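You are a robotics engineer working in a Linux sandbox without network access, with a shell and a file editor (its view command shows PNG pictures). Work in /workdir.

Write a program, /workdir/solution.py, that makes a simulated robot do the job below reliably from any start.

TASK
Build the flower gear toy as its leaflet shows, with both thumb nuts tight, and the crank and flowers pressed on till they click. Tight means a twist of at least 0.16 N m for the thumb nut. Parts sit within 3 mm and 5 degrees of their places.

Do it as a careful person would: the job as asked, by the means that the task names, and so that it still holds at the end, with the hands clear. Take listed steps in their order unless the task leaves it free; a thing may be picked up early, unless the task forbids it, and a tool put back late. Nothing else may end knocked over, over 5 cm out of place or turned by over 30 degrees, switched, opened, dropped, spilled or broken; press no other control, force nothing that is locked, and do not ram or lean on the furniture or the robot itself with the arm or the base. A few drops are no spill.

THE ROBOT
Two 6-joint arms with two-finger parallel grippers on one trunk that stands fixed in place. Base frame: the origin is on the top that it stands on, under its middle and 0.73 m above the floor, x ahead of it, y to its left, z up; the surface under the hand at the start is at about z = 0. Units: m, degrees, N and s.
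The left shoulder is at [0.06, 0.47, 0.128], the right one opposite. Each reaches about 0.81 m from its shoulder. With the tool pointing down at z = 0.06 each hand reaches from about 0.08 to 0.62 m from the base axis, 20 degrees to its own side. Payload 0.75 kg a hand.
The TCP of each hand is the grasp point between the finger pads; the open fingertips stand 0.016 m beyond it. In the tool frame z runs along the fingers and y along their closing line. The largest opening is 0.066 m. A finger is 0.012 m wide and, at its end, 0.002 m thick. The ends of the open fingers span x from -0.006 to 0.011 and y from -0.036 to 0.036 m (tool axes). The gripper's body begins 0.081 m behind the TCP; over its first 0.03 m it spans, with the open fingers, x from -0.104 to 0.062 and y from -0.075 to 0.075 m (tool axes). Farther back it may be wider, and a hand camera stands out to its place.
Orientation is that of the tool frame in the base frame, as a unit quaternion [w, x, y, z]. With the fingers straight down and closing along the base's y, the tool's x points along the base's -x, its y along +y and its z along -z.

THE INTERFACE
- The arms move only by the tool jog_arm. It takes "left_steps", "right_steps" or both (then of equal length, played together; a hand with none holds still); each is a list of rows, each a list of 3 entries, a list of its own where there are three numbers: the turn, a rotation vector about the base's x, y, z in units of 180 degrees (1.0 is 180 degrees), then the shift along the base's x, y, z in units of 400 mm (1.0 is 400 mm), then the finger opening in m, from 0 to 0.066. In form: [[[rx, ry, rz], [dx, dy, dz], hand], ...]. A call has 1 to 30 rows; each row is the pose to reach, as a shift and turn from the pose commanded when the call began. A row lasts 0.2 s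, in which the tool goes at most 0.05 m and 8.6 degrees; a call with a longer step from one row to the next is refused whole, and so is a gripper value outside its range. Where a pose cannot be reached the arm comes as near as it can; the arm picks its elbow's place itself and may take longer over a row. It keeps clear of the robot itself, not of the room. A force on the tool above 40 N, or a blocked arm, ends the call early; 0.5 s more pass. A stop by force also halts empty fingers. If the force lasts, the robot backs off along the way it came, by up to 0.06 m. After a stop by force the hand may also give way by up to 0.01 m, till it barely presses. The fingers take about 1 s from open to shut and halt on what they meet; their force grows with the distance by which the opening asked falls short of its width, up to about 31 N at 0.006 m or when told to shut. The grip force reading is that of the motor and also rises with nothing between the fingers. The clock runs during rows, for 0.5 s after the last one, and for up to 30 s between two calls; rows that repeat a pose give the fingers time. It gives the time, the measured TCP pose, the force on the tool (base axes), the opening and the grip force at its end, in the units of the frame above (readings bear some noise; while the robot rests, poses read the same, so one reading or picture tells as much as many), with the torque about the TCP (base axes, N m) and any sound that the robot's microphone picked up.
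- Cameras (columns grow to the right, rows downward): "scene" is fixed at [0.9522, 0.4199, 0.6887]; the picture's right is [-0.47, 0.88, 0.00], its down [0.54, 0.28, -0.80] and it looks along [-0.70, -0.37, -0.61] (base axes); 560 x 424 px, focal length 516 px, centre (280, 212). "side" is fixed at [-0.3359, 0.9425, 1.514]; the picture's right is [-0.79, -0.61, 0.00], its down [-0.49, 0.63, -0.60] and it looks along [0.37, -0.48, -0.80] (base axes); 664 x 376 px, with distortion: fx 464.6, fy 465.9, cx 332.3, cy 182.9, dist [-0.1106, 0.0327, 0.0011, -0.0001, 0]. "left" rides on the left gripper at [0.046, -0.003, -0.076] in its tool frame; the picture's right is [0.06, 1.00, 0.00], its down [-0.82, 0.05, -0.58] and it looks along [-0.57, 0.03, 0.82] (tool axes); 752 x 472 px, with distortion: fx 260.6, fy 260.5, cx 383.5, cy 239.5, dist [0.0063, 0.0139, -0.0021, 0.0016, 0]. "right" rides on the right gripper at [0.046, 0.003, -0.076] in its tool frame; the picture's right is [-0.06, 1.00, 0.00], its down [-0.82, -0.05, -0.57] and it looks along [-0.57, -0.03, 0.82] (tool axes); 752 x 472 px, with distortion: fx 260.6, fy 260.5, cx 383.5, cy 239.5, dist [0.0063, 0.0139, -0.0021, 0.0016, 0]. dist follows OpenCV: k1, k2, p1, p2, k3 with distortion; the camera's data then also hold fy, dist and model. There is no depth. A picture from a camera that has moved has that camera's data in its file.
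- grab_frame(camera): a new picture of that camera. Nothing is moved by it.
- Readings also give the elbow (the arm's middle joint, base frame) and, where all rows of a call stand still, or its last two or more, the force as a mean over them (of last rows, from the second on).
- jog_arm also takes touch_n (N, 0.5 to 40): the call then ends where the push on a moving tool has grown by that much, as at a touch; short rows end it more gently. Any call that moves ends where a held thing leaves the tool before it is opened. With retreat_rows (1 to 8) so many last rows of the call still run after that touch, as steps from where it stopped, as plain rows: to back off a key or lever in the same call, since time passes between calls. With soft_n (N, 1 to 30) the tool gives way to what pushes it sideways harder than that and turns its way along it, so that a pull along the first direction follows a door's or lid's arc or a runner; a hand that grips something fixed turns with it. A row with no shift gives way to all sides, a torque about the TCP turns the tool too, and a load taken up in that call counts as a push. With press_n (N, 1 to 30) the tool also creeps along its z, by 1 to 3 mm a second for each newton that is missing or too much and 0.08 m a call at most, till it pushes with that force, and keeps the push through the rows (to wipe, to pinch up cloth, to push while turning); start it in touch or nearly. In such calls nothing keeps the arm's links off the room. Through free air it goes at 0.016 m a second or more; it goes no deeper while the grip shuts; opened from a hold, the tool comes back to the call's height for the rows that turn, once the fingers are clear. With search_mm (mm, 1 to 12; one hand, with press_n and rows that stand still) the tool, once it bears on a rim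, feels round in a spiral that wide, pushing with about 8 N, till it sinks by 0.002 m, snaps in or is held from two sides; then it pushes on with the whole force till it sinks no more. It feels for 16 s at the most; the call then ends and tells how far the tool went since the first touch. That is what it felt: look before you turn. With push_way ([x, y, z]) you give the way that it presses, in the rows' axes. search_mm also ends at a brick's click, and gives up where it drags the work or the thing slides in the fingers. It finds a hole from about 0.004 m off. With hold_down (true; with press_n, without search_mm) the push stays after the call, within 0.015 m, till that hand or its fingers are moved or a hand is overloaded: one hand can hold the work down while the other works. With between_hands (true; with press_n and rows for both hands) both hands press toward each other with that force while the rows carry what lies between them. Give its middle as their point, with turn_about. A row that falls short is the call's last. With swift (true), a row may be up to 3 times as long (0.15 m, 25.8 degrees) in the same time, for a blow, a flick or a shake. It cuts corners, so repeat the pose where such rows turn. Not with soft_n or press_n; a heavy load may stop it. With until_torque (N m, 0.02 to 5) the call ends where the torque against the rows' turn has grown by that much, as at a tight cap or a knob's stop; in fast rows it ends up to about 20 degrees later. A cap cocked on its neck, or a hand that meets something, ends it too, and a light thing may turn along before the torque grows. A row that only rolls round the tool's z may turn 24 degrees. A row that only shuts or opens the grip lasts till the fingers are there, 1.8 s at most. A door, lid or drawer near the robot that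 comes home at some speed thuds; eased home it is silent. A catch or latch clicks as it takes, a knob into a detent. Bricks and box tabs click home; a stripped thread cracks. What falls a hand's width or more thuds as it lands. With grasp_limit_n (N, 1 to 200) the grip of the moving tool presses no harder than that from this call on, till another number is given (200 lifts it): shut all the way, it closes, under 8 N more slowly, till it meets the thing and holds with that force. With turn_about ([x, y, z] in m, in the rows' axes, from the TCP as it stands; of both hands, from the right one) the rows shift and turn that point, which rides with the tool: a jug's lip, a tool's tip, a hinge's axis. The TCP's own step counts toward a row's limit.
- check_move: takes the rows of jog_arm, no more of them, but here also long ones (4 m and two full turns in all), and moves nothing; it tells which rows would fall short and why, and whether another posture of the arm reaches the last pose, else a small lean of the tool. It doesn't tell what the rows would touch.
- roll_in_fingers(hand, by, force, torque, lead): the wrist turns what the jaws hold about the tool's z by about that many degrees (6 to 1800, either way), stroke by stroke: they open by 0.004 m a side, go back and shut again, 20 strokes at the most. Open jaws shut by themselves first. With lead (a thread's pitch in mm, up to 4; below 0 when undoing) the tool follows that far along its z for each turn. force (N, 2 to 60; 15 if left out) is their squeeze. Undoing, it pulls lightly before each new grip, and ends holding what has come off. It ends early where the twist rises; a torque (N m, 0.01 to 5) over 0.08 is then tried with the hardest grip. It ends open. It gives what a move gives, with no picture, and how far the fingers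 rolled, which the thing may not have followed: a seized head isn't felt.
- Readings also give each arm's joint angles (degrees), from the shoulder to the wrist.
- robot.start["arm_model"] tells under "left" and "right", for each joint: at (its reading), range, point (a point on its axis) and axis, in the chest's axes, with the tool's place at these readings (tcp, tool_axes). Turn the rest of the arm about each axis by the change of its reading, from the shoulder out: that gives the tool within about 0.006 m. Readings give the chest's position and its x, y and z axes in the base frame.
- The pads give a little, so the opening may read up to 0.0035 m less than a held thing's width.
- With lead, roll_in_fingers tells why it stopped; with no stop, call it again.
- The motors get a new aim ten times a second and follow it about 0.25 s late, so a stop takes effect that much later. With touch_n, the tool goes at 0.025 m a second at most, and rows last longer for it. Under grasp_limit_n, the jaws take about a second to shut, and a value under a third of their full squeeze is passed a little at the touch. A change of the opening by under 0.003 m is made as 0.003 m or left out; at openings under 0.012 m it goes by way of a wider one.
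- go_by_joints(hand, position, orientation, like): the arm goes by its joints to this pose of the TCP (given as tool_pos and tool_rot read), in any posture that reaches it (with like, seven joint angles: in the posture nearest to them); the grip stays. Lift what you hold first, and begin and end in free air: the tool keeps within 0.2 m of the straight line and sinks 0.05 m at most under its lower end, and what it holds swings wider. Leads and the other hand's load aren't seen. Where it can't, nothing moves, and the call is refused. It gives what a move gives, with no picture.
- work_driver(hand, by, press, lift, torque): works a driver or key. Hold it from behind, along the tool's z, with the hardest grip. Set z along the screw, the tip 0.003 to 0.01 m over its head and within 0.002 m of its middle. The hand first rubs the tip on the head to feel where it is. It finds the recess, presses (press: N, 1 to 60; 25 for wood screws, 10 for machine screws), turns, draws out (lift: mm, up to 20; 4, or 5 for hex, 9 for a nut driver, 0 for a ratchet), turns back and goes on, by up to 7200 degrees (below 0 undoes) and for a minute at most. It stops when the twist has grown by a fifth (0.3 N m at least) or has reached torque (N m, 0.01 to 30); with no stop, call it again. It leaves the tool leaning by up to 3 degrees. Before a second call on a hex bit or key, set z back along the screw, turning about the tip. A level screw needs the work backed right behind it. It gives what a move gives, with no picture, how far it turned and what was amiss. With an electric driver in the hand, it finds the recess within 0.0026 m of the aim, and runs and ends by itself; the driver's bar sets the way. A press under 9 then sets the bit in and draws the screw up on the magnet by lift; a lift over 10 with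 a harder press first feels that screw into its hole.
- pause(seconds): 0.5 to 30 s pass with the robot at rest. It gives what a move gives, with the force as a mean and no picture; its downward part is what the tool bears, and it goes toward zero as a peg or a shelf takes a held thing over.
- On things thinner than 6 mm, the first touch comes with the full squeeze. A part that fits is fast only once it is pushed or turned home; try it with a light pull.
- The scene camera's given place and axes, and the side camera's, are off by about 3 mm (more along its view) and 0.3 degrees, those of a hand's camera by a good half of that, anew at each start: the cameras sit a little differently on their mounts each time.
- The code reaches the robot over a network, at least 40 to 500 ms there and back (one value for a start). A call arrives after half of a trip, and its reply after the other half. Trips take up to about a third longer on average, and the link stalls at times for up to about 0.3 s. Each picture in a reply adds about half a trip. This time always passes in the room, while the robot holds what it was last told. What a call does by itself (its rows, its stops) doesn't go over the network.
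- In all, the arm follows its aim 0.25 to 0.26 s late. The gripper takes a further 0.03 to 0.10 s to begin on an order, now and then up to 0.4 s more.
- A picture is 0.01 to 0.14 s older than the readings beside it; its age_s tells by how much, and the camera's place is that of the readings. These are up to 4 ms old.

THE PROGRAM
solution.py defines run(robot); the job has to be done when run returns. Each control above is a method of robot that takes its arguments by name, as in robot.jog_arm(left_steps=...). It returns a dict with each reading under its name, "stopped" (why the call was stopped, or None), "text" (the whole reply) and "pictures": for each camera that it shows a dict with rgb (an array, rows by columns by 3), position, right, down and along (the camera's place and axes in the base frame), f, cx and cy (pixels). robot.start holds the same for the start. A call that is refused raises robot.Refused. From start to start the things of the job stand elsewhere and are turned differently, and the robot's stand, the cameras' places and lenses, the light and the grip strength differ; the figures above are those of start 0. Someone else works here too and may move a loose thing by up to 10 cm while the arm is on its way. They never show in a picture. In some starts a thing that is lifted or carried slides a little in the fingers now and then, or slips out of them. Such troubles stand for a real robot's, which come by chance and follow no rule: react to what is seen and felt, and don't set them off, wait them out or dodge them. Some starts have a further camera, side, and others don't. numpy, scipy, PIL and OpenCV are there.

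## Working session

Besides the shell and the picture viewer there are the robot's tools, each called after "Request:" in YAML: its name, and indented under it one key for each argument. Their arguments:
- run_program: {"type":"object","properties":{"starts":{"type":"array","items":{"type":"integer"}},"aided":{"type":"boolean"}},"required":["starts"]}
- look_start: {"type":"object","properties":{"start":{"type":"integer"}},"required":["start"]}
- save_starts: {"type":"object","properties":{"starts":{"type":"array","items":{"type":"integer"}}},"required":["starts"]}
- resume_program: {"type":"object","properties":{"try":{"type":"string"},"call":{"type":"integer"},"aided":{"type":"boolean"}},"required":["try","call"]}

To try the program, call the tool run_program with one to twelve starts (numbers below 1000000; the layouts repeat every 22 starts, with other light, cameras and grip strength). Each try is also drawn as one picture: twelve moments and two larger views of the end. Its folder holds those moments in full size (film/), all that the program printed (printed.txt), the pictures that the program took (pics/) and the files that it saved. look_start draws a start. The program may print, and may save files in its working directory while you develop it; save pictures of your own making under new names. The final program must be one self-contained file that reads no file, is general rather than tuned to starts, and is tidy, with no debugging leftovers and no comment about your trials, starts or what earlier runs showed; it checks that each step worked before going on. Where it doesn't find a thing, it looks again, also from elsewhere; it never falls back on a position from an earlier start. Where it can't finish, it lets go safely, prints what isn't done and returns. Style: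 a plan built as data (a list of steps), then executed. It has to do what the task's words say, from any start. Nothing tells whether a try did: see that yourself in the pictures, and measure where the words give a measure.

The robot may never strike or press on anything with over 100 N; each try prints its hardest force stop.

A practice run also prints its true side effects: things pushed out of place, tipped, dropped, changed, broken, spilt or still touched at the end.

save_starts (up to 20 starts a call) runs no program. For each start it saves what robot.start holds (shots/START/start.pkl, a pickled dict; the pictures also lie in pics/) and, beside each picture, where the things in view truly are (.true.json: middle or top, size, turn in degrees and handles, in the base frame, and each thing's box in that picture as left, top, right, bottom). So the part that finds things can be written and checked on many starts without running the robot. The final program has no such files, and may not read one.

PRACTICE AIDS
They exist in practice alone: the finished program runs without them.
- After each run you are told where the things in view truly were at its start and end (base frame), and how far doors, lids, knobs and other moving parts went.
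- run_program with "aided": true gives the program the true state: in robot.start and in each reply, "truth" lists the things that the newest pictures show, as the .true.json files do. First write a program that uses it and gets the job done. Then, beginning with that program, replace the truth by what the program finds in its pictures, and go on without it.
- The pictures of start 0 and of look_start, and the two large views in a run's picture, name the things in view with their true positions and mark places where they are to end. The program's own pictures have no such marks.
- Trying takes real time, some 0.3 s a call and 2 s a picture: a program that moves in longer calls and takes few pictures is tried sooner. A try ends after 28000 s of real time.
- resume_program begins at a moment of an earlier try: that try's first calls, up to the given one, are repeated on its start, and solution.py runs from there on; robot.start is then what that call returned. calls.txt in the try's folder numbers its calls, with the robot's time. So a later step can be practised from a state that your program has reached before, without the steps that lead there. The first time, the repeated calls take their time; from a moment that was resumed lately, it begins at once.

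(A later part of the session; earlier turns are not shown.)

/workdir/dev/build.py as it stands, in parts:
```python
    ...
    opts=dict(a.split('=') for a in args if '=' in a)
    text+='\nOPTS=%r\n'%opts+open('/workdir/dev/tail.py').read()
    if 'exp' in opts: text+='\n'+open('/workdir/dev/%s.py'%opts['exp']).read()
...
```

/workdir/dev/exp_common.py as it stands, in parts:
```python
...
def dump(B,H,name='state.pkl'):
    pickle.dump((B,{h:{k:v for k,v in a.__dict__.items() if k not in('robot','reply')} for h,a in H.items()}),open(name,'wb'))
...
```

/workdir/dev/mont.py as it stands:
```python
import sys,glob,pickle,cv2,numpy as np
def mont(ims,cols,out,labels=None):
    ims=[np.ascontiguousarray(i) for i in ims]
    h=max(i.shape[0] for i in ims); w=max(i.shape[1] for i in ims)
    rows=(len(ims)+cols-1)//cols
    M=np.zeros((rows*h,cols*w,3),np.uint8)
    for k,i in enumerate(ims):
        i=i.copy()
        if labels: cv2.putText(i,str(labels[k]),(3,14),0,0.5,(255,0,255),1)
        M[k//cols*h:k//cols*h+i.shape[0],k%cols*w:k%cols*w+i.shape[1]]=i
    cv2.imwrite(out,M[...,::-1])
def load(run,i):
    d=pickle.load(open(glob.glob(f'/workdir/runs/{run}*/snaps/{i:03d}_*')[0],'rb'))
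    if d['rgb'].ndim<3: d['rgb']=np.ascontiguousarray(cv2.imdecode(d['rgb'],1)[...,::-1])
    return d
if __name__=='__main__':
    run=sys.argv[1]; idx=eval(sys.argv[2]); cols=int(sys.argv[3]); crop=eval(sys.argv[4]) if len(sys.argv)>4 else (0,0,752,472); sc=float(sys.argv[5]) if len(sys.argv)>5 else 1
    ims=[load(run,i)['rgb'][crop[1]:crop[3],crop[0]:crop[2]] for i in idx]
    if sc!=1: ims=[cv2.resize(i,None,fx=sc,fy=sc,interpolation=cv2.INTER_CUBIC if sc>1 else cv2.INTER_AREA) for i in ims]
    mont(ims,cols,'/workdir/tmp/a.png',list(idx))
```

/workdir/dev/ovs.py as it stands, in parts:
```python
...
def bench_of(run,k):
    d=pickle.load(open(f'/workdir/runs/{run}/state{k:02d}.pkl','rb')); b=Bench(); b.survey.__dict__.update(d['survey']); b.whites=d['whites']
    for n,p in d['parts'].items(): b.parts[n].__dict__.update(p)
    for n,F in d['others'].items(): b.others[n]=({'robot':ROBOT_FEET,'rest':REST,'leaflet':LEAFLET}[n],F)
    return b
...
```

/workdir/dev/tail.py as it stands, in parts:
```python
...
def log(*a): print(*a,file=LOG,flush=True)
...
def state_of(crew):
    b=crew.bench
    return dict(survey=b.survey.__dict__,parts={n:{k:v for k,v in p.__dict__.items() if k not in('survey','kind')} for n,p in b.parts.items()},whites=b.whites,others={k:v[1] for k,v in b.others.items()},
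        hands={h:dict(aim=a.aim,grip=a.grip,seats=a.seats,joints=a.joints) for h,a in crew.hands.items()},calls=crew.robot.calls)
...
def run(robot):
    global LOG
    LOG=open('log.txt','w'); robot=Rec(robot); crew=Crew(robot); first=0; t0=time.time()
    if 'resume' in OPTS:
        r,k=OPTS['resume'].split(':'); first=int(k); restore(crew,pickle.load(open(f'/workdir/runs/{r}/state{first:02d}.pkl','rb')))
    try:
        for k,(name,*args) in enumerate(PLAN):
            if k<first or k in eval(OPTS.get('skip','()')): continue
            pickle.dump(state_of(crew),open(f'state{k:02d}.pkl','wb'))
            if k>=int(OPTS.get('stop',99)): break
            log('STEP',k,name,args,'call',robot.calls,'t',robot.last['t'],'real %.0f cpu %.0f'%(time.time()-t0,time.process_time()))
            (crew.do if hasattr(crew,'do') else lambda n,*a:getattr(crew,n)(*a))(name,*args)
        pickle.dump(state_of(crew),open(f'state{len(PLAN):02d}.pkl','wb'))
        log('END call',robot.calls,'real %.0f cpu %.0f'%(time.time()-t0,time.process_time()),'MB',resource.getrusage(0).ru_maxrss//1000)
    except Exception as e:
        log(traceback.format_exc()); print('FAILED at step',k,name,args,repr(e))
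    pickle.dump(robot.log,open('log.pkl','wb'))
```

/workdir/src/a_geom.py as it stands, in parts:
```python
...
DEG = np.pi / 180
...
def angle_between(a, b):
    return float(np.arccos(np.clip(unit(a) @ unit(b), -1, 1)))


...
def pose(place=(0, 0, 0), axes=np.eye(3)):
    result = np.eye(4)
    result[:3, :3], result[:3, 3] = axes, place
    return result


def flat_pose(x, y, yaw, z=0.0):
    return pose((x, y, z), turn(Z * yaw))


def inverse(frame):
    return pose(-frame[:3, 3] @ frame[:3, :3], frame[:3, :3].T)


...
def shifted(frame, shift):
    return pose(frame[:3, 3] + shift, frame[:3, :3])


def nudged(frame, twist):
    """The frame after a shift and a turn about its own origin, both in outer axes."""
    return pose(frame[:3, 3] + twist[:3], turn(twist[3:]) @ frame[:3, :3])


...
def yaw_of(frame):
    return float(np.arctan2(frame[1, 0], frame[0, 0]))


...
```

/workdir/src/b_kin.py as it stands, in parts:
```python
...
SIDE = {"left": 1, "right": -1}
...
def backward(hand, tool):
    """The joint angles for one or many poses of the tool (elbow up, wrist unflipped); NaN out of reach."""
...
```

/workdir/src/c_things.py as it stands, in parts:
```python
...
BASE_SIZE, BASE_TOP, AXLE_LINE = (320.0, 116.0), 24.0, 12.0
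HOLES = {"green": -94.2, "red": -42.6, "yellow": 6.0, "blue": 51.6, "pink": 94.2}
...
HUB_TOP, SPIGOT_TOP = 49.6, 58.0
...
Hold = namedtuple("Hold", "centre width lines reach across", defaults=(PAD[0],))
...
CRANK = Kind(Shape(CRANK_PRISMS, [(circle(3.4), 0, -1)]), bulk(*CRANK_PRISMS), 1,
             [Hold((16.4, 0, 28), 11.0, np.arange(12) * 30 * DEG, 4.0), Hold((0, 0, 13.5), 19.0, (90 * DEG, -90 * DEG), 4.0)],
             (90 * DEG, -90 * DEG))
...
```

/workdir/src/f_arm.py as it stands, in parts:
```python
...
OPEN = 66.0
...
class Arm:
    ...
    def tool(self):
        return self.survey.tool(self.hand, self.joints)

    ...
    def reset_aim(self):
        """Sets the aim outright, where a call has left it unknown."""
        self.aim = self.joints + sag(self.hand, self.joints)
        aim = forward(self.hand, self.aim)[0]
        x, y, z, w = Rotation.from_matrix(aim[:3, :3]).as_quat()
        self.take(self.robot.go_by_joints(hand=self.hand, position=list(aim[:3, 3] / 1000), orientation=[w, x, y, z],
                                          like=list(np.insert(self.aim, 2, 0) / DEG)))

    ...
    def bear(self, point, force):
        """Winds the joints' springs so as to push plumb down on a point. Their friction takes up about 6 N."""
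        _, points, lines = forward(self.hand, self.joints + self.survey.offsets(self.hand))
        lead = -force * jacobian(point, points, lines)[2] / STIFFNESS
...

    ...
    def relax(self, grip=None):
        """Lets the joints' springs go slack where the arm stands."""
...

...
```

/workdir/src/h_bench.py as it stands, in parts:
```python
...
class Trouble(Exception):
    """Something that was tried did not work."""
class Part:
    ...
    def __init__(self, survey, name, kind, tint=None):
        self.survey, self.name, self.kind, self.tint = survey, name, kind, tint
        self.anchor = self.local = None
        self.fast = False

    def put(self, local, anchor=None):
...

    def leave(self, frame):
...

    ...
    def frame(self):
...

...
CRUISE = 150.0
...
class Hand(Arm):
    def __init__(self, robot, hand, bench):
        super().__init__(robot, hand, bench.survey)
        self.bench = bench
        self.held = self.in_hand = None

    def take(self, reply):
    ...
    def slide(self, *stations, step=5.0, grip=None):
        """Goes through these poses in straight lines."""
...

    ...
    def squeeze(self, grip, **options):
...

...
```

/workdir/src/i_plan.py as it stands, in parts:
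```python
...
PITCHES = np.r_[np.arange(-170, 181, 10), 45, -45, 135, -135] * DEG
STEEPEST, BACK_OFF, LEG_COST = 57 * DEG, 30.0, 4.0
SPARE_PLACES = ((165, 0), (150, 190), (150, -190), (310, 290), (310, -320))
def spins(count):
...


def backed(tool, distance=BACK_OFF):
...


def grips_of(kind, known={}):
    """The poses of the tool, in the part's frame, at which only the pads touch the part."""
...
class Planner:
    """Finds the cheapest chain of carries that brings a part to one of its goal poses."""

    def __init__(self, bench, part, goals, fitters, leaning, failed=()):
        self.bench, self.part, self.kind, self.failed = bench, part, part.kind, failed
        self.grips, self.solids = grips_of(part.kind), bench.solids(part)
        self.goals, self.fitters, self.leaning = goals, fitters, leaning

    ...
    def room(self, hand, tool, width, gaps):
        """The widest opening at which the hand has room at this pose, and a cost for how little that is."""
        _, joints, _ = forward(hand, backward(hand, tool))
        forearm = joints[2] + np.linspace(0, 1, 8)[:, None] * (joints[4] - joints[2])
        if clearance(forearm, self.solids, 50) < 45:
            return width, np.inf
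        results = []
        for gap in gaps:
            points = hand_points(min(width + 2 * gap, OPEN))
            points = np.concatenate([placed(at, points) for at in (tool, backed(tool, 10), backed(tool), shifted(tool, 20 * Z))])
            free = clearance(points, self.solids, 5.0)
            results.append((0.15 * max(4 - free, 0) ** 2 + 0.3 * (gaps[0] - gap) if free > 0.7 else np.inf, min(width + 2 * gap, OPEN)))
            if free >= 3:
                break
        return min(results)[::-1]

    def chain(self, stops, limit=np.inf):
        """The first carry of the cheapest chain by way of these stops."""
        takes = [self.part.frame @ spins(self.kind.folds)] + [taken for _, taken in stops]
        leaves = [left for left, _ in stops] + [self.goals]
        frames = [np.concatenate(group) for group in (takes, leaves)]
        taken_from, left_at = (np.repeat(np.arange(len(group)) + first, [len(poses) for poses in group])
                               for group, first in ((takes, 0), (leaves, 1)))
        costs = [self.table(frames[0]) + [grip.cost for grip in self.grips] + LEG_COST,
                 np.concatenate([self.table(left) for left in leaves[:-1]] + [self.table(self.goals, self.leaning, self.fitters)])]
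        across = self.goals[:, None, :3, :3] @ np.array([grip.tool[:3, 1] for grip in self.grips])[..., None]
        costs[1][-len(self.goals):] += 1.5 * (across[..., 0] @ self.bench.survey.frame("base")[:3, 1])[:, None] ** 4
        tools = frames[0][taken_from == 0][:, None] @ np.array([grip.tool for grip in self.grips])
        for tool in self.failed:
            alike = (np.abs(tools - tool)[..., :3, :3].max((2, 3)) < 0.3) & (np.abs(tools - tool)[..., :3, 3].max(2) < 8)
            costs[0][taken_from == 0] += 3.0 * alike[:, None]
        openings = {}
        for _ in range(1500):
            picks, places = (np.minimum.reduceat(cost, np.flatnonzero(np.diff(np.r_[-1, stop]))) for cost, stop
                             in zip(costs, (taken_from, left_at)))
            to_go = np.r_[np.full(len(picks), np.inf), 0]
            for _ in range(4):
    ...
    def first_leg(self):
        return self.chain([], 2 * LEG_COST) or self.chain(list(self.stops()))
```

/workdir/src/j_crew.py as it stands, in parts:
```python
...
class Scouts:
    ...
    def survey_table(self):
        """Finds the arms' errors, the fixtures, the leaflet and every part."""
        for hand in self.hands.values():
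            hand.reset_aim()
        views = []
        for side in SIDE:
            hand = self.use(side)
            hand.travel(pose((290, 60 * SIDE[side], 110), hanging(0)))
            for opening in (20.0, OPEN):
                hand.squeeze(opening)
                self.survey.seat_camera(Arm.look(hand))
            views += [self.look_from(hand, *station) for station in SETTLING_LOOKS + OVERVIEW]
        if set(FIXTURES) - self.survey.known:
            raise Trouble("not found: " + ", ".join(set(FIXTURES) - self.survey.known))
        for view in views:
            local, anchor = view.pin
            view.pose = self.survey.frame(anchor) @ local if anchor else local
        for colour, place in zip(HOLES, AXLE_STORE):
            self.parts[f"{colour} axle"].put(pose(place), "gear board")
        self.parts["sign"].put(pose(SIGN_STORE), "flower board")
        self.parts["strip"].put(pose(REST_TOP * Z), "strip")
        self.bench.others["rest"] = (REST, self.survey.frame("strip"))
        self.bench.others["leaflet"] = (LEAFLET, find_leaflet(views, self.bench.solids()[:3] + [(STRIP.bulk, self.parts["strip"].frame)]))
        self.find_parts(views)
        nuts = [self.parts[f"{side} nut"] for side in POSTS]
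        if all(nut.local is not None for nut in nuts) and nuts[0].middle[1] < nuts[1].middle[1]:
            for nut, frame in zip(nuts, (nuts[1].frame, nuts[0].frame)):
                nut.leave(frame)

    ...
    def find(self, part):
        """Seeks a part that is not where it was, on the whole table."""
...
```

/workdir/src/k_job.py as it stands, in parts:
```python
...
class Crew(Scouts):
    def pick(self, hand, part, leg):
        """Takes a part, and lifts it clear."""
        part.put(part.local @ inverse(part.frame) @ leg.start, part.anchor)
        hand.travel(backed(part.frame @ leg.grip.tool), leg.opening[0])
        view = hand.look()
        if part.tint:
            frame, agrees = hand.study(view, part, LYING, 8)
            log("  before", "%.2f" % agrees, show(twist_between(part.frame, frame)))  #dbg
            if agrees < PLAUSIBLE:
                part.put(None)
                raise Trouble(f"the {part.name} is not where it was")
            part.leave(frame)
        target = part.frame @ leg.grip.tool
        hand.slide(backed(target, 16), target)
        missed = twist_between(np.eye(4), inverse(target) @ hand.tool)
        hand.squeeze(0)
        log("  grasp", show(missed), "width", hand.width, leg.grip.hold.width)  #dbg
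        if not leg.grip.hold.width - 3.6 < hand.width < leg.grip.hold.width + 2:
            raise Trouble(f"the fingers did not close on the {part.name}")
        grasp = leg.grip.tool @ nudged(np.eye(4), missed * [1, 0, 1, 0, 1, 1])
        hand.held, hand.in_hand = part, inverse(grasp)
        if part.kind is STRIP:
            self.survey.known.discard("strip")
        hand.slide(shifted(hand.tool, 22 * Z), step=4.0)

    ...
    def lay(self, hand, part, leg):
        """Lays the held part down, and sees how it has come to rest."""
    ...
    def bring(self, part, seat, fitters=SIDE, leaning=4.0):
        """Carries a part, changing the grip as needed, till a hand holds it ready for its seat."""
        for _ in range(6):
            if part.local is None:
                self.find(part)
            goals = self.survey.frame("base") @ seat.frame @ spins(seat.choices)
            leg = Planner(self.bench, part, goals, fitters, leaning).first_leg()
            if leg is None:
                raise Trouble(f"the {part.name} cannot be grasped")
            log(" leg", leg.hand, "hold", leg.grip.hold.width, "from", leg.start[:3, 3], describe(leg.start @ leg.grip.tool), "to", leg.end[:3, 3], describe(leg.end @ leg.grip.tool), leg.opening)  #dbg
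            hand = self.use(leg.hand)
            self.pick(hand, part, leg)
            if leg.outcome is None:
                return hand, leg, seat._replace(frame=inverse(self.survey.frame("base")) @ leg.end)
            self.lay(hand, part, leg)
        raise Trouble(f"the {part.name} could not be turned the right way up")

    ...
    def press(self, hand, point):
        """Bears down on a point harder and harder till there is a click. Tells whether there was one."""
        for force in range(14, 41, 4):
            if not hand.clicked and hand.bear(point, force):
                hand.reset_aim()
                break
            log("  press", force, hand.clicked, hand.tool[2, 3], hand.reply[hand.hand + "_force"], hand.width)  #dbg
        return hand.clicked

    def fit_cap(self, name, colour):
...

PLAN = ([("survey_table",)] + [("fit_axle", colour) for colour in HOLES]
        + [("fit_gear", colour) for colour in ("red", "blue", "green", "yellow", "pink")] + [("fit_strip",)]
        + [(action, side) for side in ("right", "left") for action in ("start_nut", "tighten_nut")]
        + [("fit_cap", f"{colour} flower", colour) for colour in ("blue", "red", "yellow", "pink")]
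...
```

```bash
cd /workdir; python3 - <<'E'
p='dev/tail.py'; s=open(p).read()
s=s.replace("        log(traceback.format_exc()); print(","        pickle.dump(state_of(crew),open('state99.pkl','wb')); log('call',robot.calls)\n        log(traceback.format_exc()); print(")
open(p,'w').write(s)
E
cd dev; cat > t_plan.py <<'E'
from ovs import *
import i_plan,k_job,h_bench
i_plan.log=print
def describe(T): return 'tilt%d yaw%d'%(angle_between(T[:3,2],-Z)/DEG,np.arctan2(-T[0,1],T[1,1])/DEG)
b=bench_of('027_start2',20); part=b.parts['crank']
goals=b.survey.frame('base')@pose((HOLES['green'],AXLE_LINE,HUB_TOP))@spins(24)
def plan():
    leg=Planner(b,part,goals,SIDE,4.0).first_leg()
    print(leg.hand,leg.grip.hold.width,leg.start[:3,3],describe(leg.start@leg.grip.tool),leg.end[:3,3],describe(leg.end@leg.grip.tool),leg.opening)
    print('   J',backward(leg.hand,leg.start@leg.grip.tool)/DEG,backward(leg.hand,leg.end@leg.grip.tool)/DEG)
    return leg
leg=plan(); part.leave(leg.end); print(leg.end); F=leg.end; leg=plan()
for tw in ([0.9,-1,1.6,3,1,1],[0,0,0,3,0,0],[0,0,-1,0,0,0],[0,0,0,0,0,1]):
    part.leave(nudged(F,np.array(tw)*[1,1,1,DEG,DEG,DEG])); plan()
for g in grips_of(CRANK): 
    if abs(abs(g.tool[0,1])-1)<0.01: print(g.hold.width,g.tool[:3,1],g.tool[:3,2])
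E
python3 t_plan.py | head -60; cd ..; python3 dev/mont.py 027_start2 "range(10,16)" 2 "(176,40,576,300)" 1.8
```

```text
  plan 20.6 2 legs, checks 38
right 11.0 [ 367.91 -168.89   10.34] tilt9 yaw-7 [ 277.  -298.8   26.5] tilt0 yaw0 (20.0, 19.0)
   J [ 36.05  22.54 101.38  10.14  51.4   37.22] [ 31.93   0.19 129.25  -0.    50.56  31.93]
[[  -0.     0.     1.   277. ]
 [  -1.    -0.    -0.  -298.8]
 [   0.    -1.     0.    26.5]
 [   0.     0.     0.     1. ]]
  plan 14.4 1 legs, checks 2
right 11.0 [ 277.  -298.8   26.5] tilt50 yaw0 [291.05  69.46  49.6 ] tilt40 yaw29 (24.0, 19.0)
   J [20.75 31.42 98.72 15.89 97.66 15.86] [ 75.06  29.7   83.4  -41.12  44.65  70.25]
  plan 16.0 1 legs, checks 4
right 11.0 [ 277.9 -299.8   28.1] tilt46 yaw0 [291.05  69.46  49.6 ] tilt45 yaw14 (24.0, 19.0)
   J [ 20.47  28.66 101.11  15.96  93.88  12.89] [ 79.22  34.33  77.78 -49.75  57.22  89.38]
  plan 15.8 1 legs, checks 4
right 11.0 [ 277.  -298.8   26.5] tilt50 yaw0 [291.05  69.46  49.6 ] tilt40 yaw29 (24.0, 19.0)
   J [19.9  31.2  99.4  17.13 96.92 13.04] [ 75.06  29.7   83.4  -41.12  44.65  70.25]
  plan 14.8 1 legs, checks 2
right 11.0 [ 277.  -298.8   25.5] tilt50 yaw0 [291.05  69.46  49.6 ] tilt40 yaw29 (24.0, 19.0)
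   J [20.75 31.54 98.74 15.89 97.52 15.82] [ 75.06  29.7   83.4  -41.12  44.65  70.25]
  plan 14.4 1 legs, checks 2
right 11.0 [ 277.  -298.8   26.5] tilt50 yaw0 [291.05  69.46  49.6 ] tilt40 yaw29 (24.0, 19.0)
   J [21.15 31.63 98.33 15.45 97.96 15.46] [ 75.06  29.7   83.4  -41.12  44.65  70.25]
11.0 [1. 0. 0.] [-0.  1. -0.]
11.0 [1. 0. 0.] [-0.    0.98 -0.17]
11.0 [1. 0. 0.] [-0.    0.94 -0.34]
11.0 [1. 0. 0.] [-0.    0.87 -0.5 ]
11.0 [1. 0. 0.] [-0.    0.77 -0.64]
11.0 [1. 0. 0.] [-0.    0.64 -0.77]
11.0 [1. 0. 0.] [-0.    0.5  -0.87]
11.0 [1. 0. 0.] [-0.    0.34 -0.94]
11.0 [1. 0. 0.] [-0.    0.17 -0.98]
11.0 [1. 0. 0.] [ 0.  0. -1.]
11.0 [1. 0. 0.] [ 0.   -0.17 -0.98]
11.0 [1. 0. 0.] [ 0.   -0.34 -0.94]
11.0 [1. 0. 0.] [ 0.   -0.5  -0.87]
11.0 [1. 0. 0.] [ 0.   -0.64 -0.77]
11.0 [1. 0. 0.] [ 0.   -0.77 -0.64]
11.0 [1. 0. 0.] [ 0.   -0.87 -0.5 ]
11.0 [1. 0. 0.] [ 0.   -0.94 -0.34]
11.0 [1. 0. 0.] [ 0.   -0.98 -0.17]
11.0 [1. 0. 0.] [ 0. -1. -0.]
11.0 [1. 0. 0.] [ 0.   -0.98  0.17]
11.0 [1. 0. 0.] [ 0.   -0.71 -0.71]
11.0 [1. 0. 0.] [-0.    0.71 -0.71]
11.0 [-1.  0.  0.] [-0. -1. -0.]
11.0 [-1.  0.  0.] [-0.   -0.98 -0.17]
11.0 [-1.  0.  0.] [-0.   -0.94 -0.34]
11.0 [-1.  0.  0.] [-0.   -0.87 -0.5 ]
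11.0 [-1.  0.  0.] [-0.   -0.77 -0.64]
11.0 [-1.  0.  0.] [-0.   -0.64 -0.77]
11.0 [-1.  0.  0.] [-0.   -0.5  -0.87]
11.0 [-1.  0.  0.] [-0.   -0.34 -0.94]
11.0 [-1.  0.  0.] [-0.   -0.17 -0.98]
11.0 [-1.  0.  0.] [ 0.  0. -1.]
11.0 [-1.  0.  0.] [ 0.    0.17 -0.98]
11.0 [-1.  0.  0.] [ 0.    0.34 -0.94]
11.0 [-1.  0.  0.] [ 0.    0.5  -0.87]
11.0 [-1.  0.  0.] [ 0.    0.64 -0.77]
11.0 [-1.  0.  0.] [ 0.    0.77 -0.64]
11.0 [-1.  0.  0.] [ 0.    0.87 -0.5 ]
```

View /workdir/tmp/a.png

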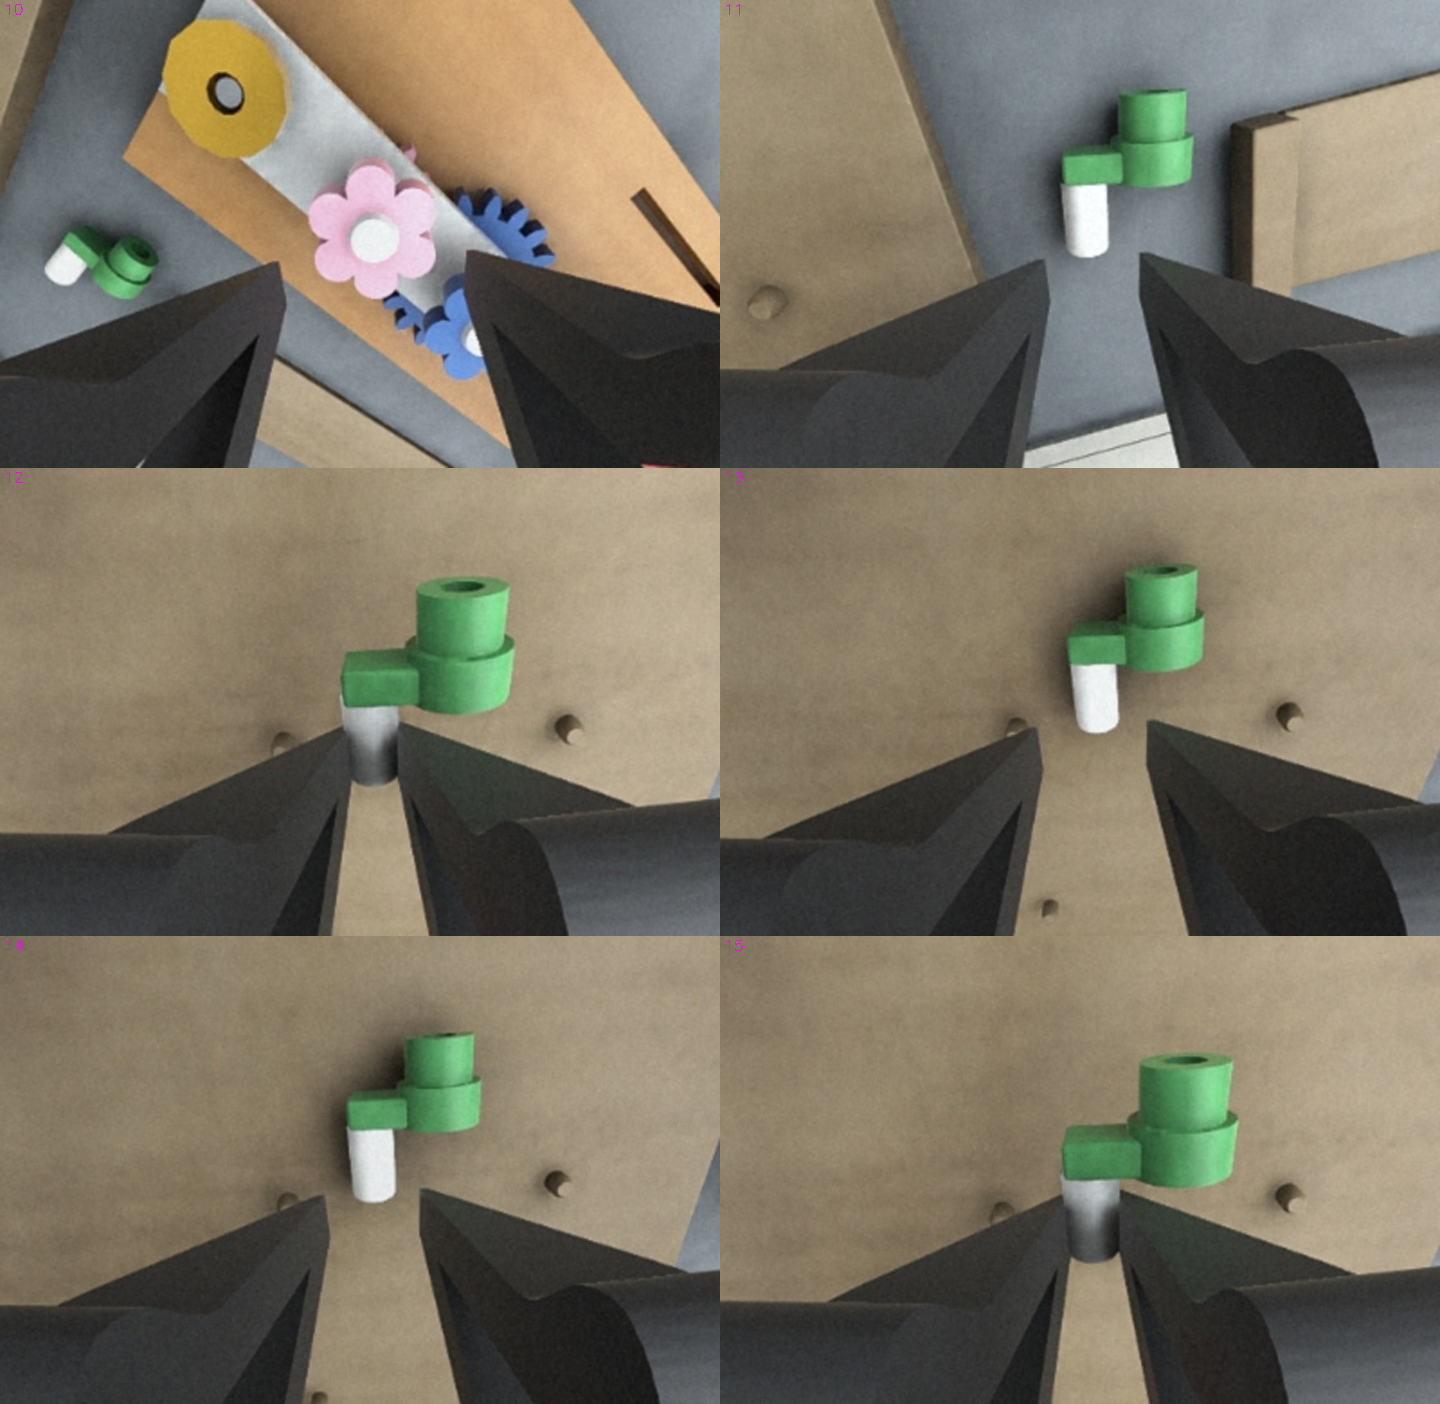

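```bash
cd /workdir; python3 - <<'E'
p='/workdir/src/c_things.py'; s=open(p).read()
s=s.replace("[Hold((16.4, 0, 28), 11.0, np.arange(12) * 30 * DEG, 4.0), Hold((0, 0, 13.5), 19.0, (90 * DEG, -90 * DEG), 4.0)],",
"""[Hold((16.4, 0, 27), 11.0, np.arange(12) * 30 * DEG, reach) for reach in (4.0, 2.0, 0.5)]
             + [Hold((0, 0, 13.5), 19.0, (90 * DEG, -90 * DEG), 4.0)],""")
open(p,'w').write(s)
p='/workdir/src/i_plan.py'; s=open(p).read()
s=s.replace("def __init__(self, bench, part, goals, fitters, leaning, failed=()):\n        self.bench, self.part, self.kind, self.failed = bench, part, part.kind, failed",
"def __init__(self, bench, part, goals, fitters, leaning, leg_cost):\n        self.bench, self.part, self.kind, self.leg_cost = bench, part, part.kind, leg_cost")
s=s.replace("STEEPEST, BACK_OFF, LEG_COST = 57 * DEG, 30.0, 4.0","STEEPEST, BACK_OFF = 57 * DEG, 30.0")
s=s.replace("for grip in self.grips] + LEG_COST,","for grip in self.grips] + self.leg_cost,")
s=s.replace("self.chain([], 2 * LEG_COST)","self.chain([], 2 * self.leg_cost)")
s=s.replace("for tool in self.failed:","for tool in self.part.failed:")
s=s.replace("results.append((0.15 * max(4 - free, 0) ** 2 + 0.3 * (gaps[0] - gap) if free > 0.7 else np.inf, min(width + 2 * gap, OPEN)))",
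"""cost = 0.15 * max(4 - free, 0) ** 2 + 2 * max(1.2 - free, 0) ** 2 + 0.3 * (gaps[0] - gap)
            results.append((cost if free > -0.3 else np.inf, min(width + 2 * gap, OPEN)))""")
open(p,'w').write(s)
p='/workdir/src/h_bench.py'; s=open(p).read()
s=s.replace("        self.fast = False\n","        self.fast, self.failed = False, []\n")
s=s.replace("        self.held = self.in_hand = None\n","        self.held = self.in_hand = self.leg = None\n")
open(p,'w').write(s)
p='/workdir/src/k_job.py'; s=open(p).read()
s=s.replace('''        part.put(part.local @ inverse(part.frame) @ leg.start, part.anchor)
''','''        part.put(part.local @ inverse(part.frame) @ leg.start, part.anchor)
        part.failed.append(leg.start @ leg.grip.tool)
''')
s=s.replace("        hand.held, hand.in_hand = part, inverse(grasp)\n","        hand.held, hand.in_hand, hand.leg = part, inverse(grasp), leg\n")
s=s.replace('''        for _ in range(6):
            if part.local is None:
                self.find(part)
''','''        for hand in self.hands.values():
            if hand.held is part:
                return hand, hand.leg, seat._replace(frame=seat.frame @ flat_pose(0, 0, yaw_of(inverse(self.survey.frame("base") @ seat.frame) @ hand.leg.end)))
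        for legs in range(6):
            if part.local is None:
                self.find(part)
''')
s=s.replace("goals, fitters, leaning).first_leg()","goals, fitters, leaning, 4.0 + 3 * legs).first_leg()")
s=s.replace('''        for force in range(14, 41, 4):
            if not hand.clicked and hand.bear(point, force):
                hand.reset_aim()
                break
''','''        for force in range(14, 41, 4):
            if hand.clicked:
                break
            if hand.bear(point, force):
                hand.reset_aim()
                break
''')
s=s.replace('''

PLAN = (''','''
    def recover(self):
        """Brings the hands clear after a trouble. A part that can be taken anew is put back where it lay."""
        for hand in self.hands.values():
            hand.relax()
            if hand.held and hand.width < 0.3 * hand.leg.grip.hold.width:
                hand.held.put(None)
                hand.held = None
            if hand.tool[2, 3] < CRUISE - 40:
                if not hand.held:
                    hand.squeeze(hand.width + 8)
                hand.slide(shifted(hand.tool, 30 * Z) if hand.held else backed(hand.tool), step=6.0)
            if hand.held and hand.held.tint:
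                self.lay(hand, hand.held, hand.leg._replace(end=hand.leg.start, opening=hand.leg.opening[::-1]))

    def do(self, action, *details):
        """Carries out one step of the plan, with new tries after troubles."""
        for attempt in range(6):
            try:
                if attempt:
                    self.recover()
                return getattr(self, action)(*details)
            except (Trouble, self.robot.Refused) as trouble:
                print(f"{action} {details}: {trouble}")
                log("TROUBLE", action, details, "call", self.robot.calls, trouble)  #dbg
        raise Trouble("it was tried six times")


PLAN = (''')
open(p,'w').write(s)
E
python3 dev/build.py resume=027_start2:20
```

```text
1944 lines
```

Request:
resume_program:
  try: "027_start2"
  call: 519

```text
start 2: the program ran to its end; ended at 983 s after 53 calls; force stops 0; side effects: none; picture: runs/028_start2/film.png
truly, at the start (base frame, m): gear toy base middle [0.28, -0.025, 0.027], turned -90.0 degrees; green hub gear middle [0.287, 0.243, 0.034], turned -85.0 degrees; red hub gear middle [0.39, 0.393, 0.034], turned 67.0 degrees; yellow hub gear middle [0.28, 0.356, 0.034], turned -51.0 degrees; blue hub gear middle [0.371, 0.193, 0.034], turned 33.0 degrees; pink hub gear middle [0.373, 0.295, 0.034], turned -17.0 degrees; bridge strip middle [0.4, -0.025, 0.018], turned -90.0 degrees; gift sign middle [0.235, -0.4, 0.026], turned -90.0 degrees; green crank middle [0.38, -0.179, 0.008], turned -98.0 degrees; red flower middle [0.391, -0.356, 0.028], turned -135.0 degrees; yellow flower middle [0.303, -0.438, 0.028], turned -135.0 degrees; blue flower middle [0.33, -0.375, 0.028], turned 41.0 degrees; pink flower middle [0.276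, -0.298, 0.028], turned -90.0 degrees; thumb nut middle [0.185, -0.221, 0.007], turned -46.0 degrees; thumb nut middle [0.204, -0.329, 0.024], turned -15.0 degrees; bridge rest middle [0.4, -0.025, 0.007], turned -90.0 degrees
truly, at the end (base frame, m): gear toy base middle [0.274, -0.025, 0.027], turned -92.0 degrees; green hub gear middle [0.289, 0.069, 0.041], turned -108.0 degrees; red hub gear middle [0.287, 0.017, 0.041], turned 18.0 degrees; yellow hub gear middle [0.286, -0.031, 0.041], turned -75.0 degrees; blue hub gear middle [0.285, -0.077, 0.041], turned 8.0 degrees; pink hub gear middle [0.283, -0.12, 0.041], turned -72.0 degrees; bridge strip middle [0.285, -0.025, 0.041], turned -92.0 degrees; gift sign middle [0.23, -0.024, 0.031], turned -91.0 degrees; green crank middle [0.29, 0.063, 0.068], turned -78.0 degrees; red flower middle [0.287, 0.017, 0.06], turned -106.0 degrees; yellow flower middle [0.286, -0.031, 0.06], turned -106.0 degrees; blue flower middle [0.285, -0.077, 0.06], turned 14.0 degrees; pink flower middle [0.283, -0.12, 0.06], turned -64.0 degrees; thumb nut middle [0.29, 0.115, 0.051], turned 177.0 degrees; thumb nut middle [0.283, -0.165, 0.051], turned 115.0 degrees; bridge rest middle [0.4, -0.025, 0.007], turned -90.0 degrees
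```

```bash
cd /workdir; grep -v 'look ' runs/028_start2/log.txt | head -120
```

```text
STEP 20 fit_cap ['crank', 'green'] call 519 t 895.5 real 0 cpu 1
  plan 19.4 2 legs, checks 57
 leg right hold 11.0 from [ 367.91 -168.89   10.34] tilt9 yaw-7 to [ 277.  -298.8   26.5] tilt0 yaw0 (24.0, 19.0)
  before 0.57 [-0.72 -0.48 -2.07 -0.01 -3.11 -1.05]
  grasp [-0.56  0.2  -1.07  0.26 -0.23 -0.17] width 9.5 11.0
  held 0.72 [ 0.17  0.02 -0.81 -0.41  1.64 -0.32]
  laid at -0.4450434543683741 [1.5, 1.2, 7.9]
  lies 0.59 [ 0.86 -1.53  1.86  4.11  0.98  1.  ]
  plan 20.1 1 legs, checks 16
 leg right hold 11.0 from [ 277.18 -300.74   25.87] tilt46 yaw1 to [290.96  69.6   49.6 ] tilt45 yaw14 (24.0, 19.0)
  before 0.73 [-0.86  0.17  0.19  2.85 -0.47 -0.03]
  grasp [ 1.18 -0.95 -1.55  0.36  0.39  0.  ] width 9.5 11.0
  held 0.66 [-3.01  0.08  2.31 -0.58 -6.93 -0.94]
  held 0.66 [-0.1  -0.01  0.15 -0.1  -0.29 -0.17]
  peck [-0. -0.] [ 2.47  1.09  8.33  0.12 -0.59  0.01] [0.1, 2.5, 8.9]
  held 0.68 [ 0.68  0.18 -0.6  -0.28  1.7   0.17]
  peck [-0. -0.] [-0.16 -0.65  1.41 -0.34  0.18 -0.42] [0.4, 1.2, 4.5]
  press 14 False 91.09938570363354 [0.0, -2.3, 8.2] 9.5
  press 18 False 91.01475302077749 [1.6, 2.1, 13.8] 9.5
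  press 22 False 90.67196404038637 [0.1, -2.8, 14.6] 9.5
  press 26 False 88.91173392126622 [-0.5, -3.8, 18.2] 9.799999999999999
  press 30 False 88.73207432476799 [-0.1, -5.6, 22.5] 10.1
  press 34 False 88.51383990868942 [1.8, -4.0, 25.3] 10.1
   >> 550 jog_arm heard: snap
  press 38 True 88.28836247214522 [1.3, -4.6, 28.4] 10.5
  pressed [ -4.51 -10.09  -3.72  -6.56  -0.26   2.49]
  seated 0.72 [ 1.39 -0.37 -0.6   0.57 -0.96 -3.14]
STEP 21 fit_sign [] call 554 t 953.1 real 81 cpu 4
  plan 5.7 1 legs, checks 2
 leg right hold 4.0 from [ 241.35 -400.5     5.  ] tilt0 yaw90 to [234.04 -24.06  12.  ] tilt0 yaw88 (17.0, 12.0)
  grasp [ 0.1  -0.19 -1.02  0.2  -0.01  0.02] width 2.8 4.0
  held 0.74 [-0.08 -0.37  0.57  0.21  1.24  0.81]
  held 0.57 [ 0.35  0.26 -0.19 -0.21 -0.16  0.46]
  peck [-0. -0.] [ 1.84  1.23 14.45  0.49 -0.4   0.07] [-2.5, -7.9, 14.9]
  held 0.61 [ 0.24 -0.02  0.14 -0.1   0.05 -0.35]
  peck [-0. -0.] [-0.45 -0.    6.36 -0.03  0.06 -0.14] [0.9, 2.3, 3.4]
  down [-0.13  0.88  0.55  0.09 -0.29  0.18] [-1.9, -0.1, 11.7]
  seated 0.76 [ 0.33 -0.66 -2.26 -0.73 -0.62  0.45]
END call 572 real 123 cpu 5 MB 139
```

View /workdir/runs/028_start2/film.png

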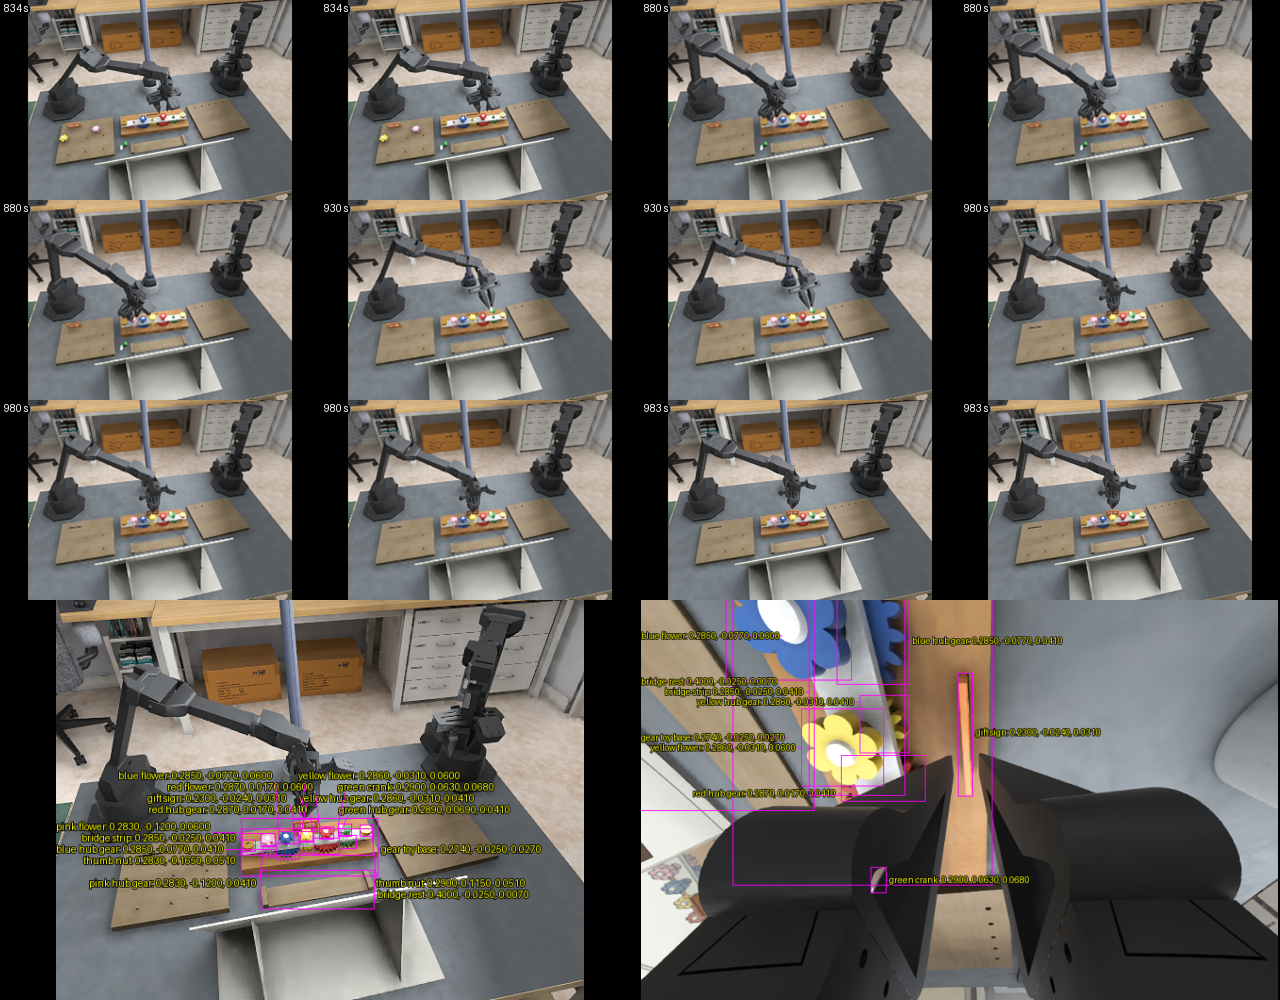

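```bash
cd /workdir; ls runs/028_start2/snaps | tail -9; python3 dev/mont.py 028_start2 "[4,6,8,9,10,12]" 2 "(176,0,576,300)" 1.7
```

```text
004_right.pkl
005_right.pkl
006_right.pkl
007_right.pkl
008_right.pkl
009_right.pkl
010_right.pkl
011_right.pkl
012_right.pkl
```

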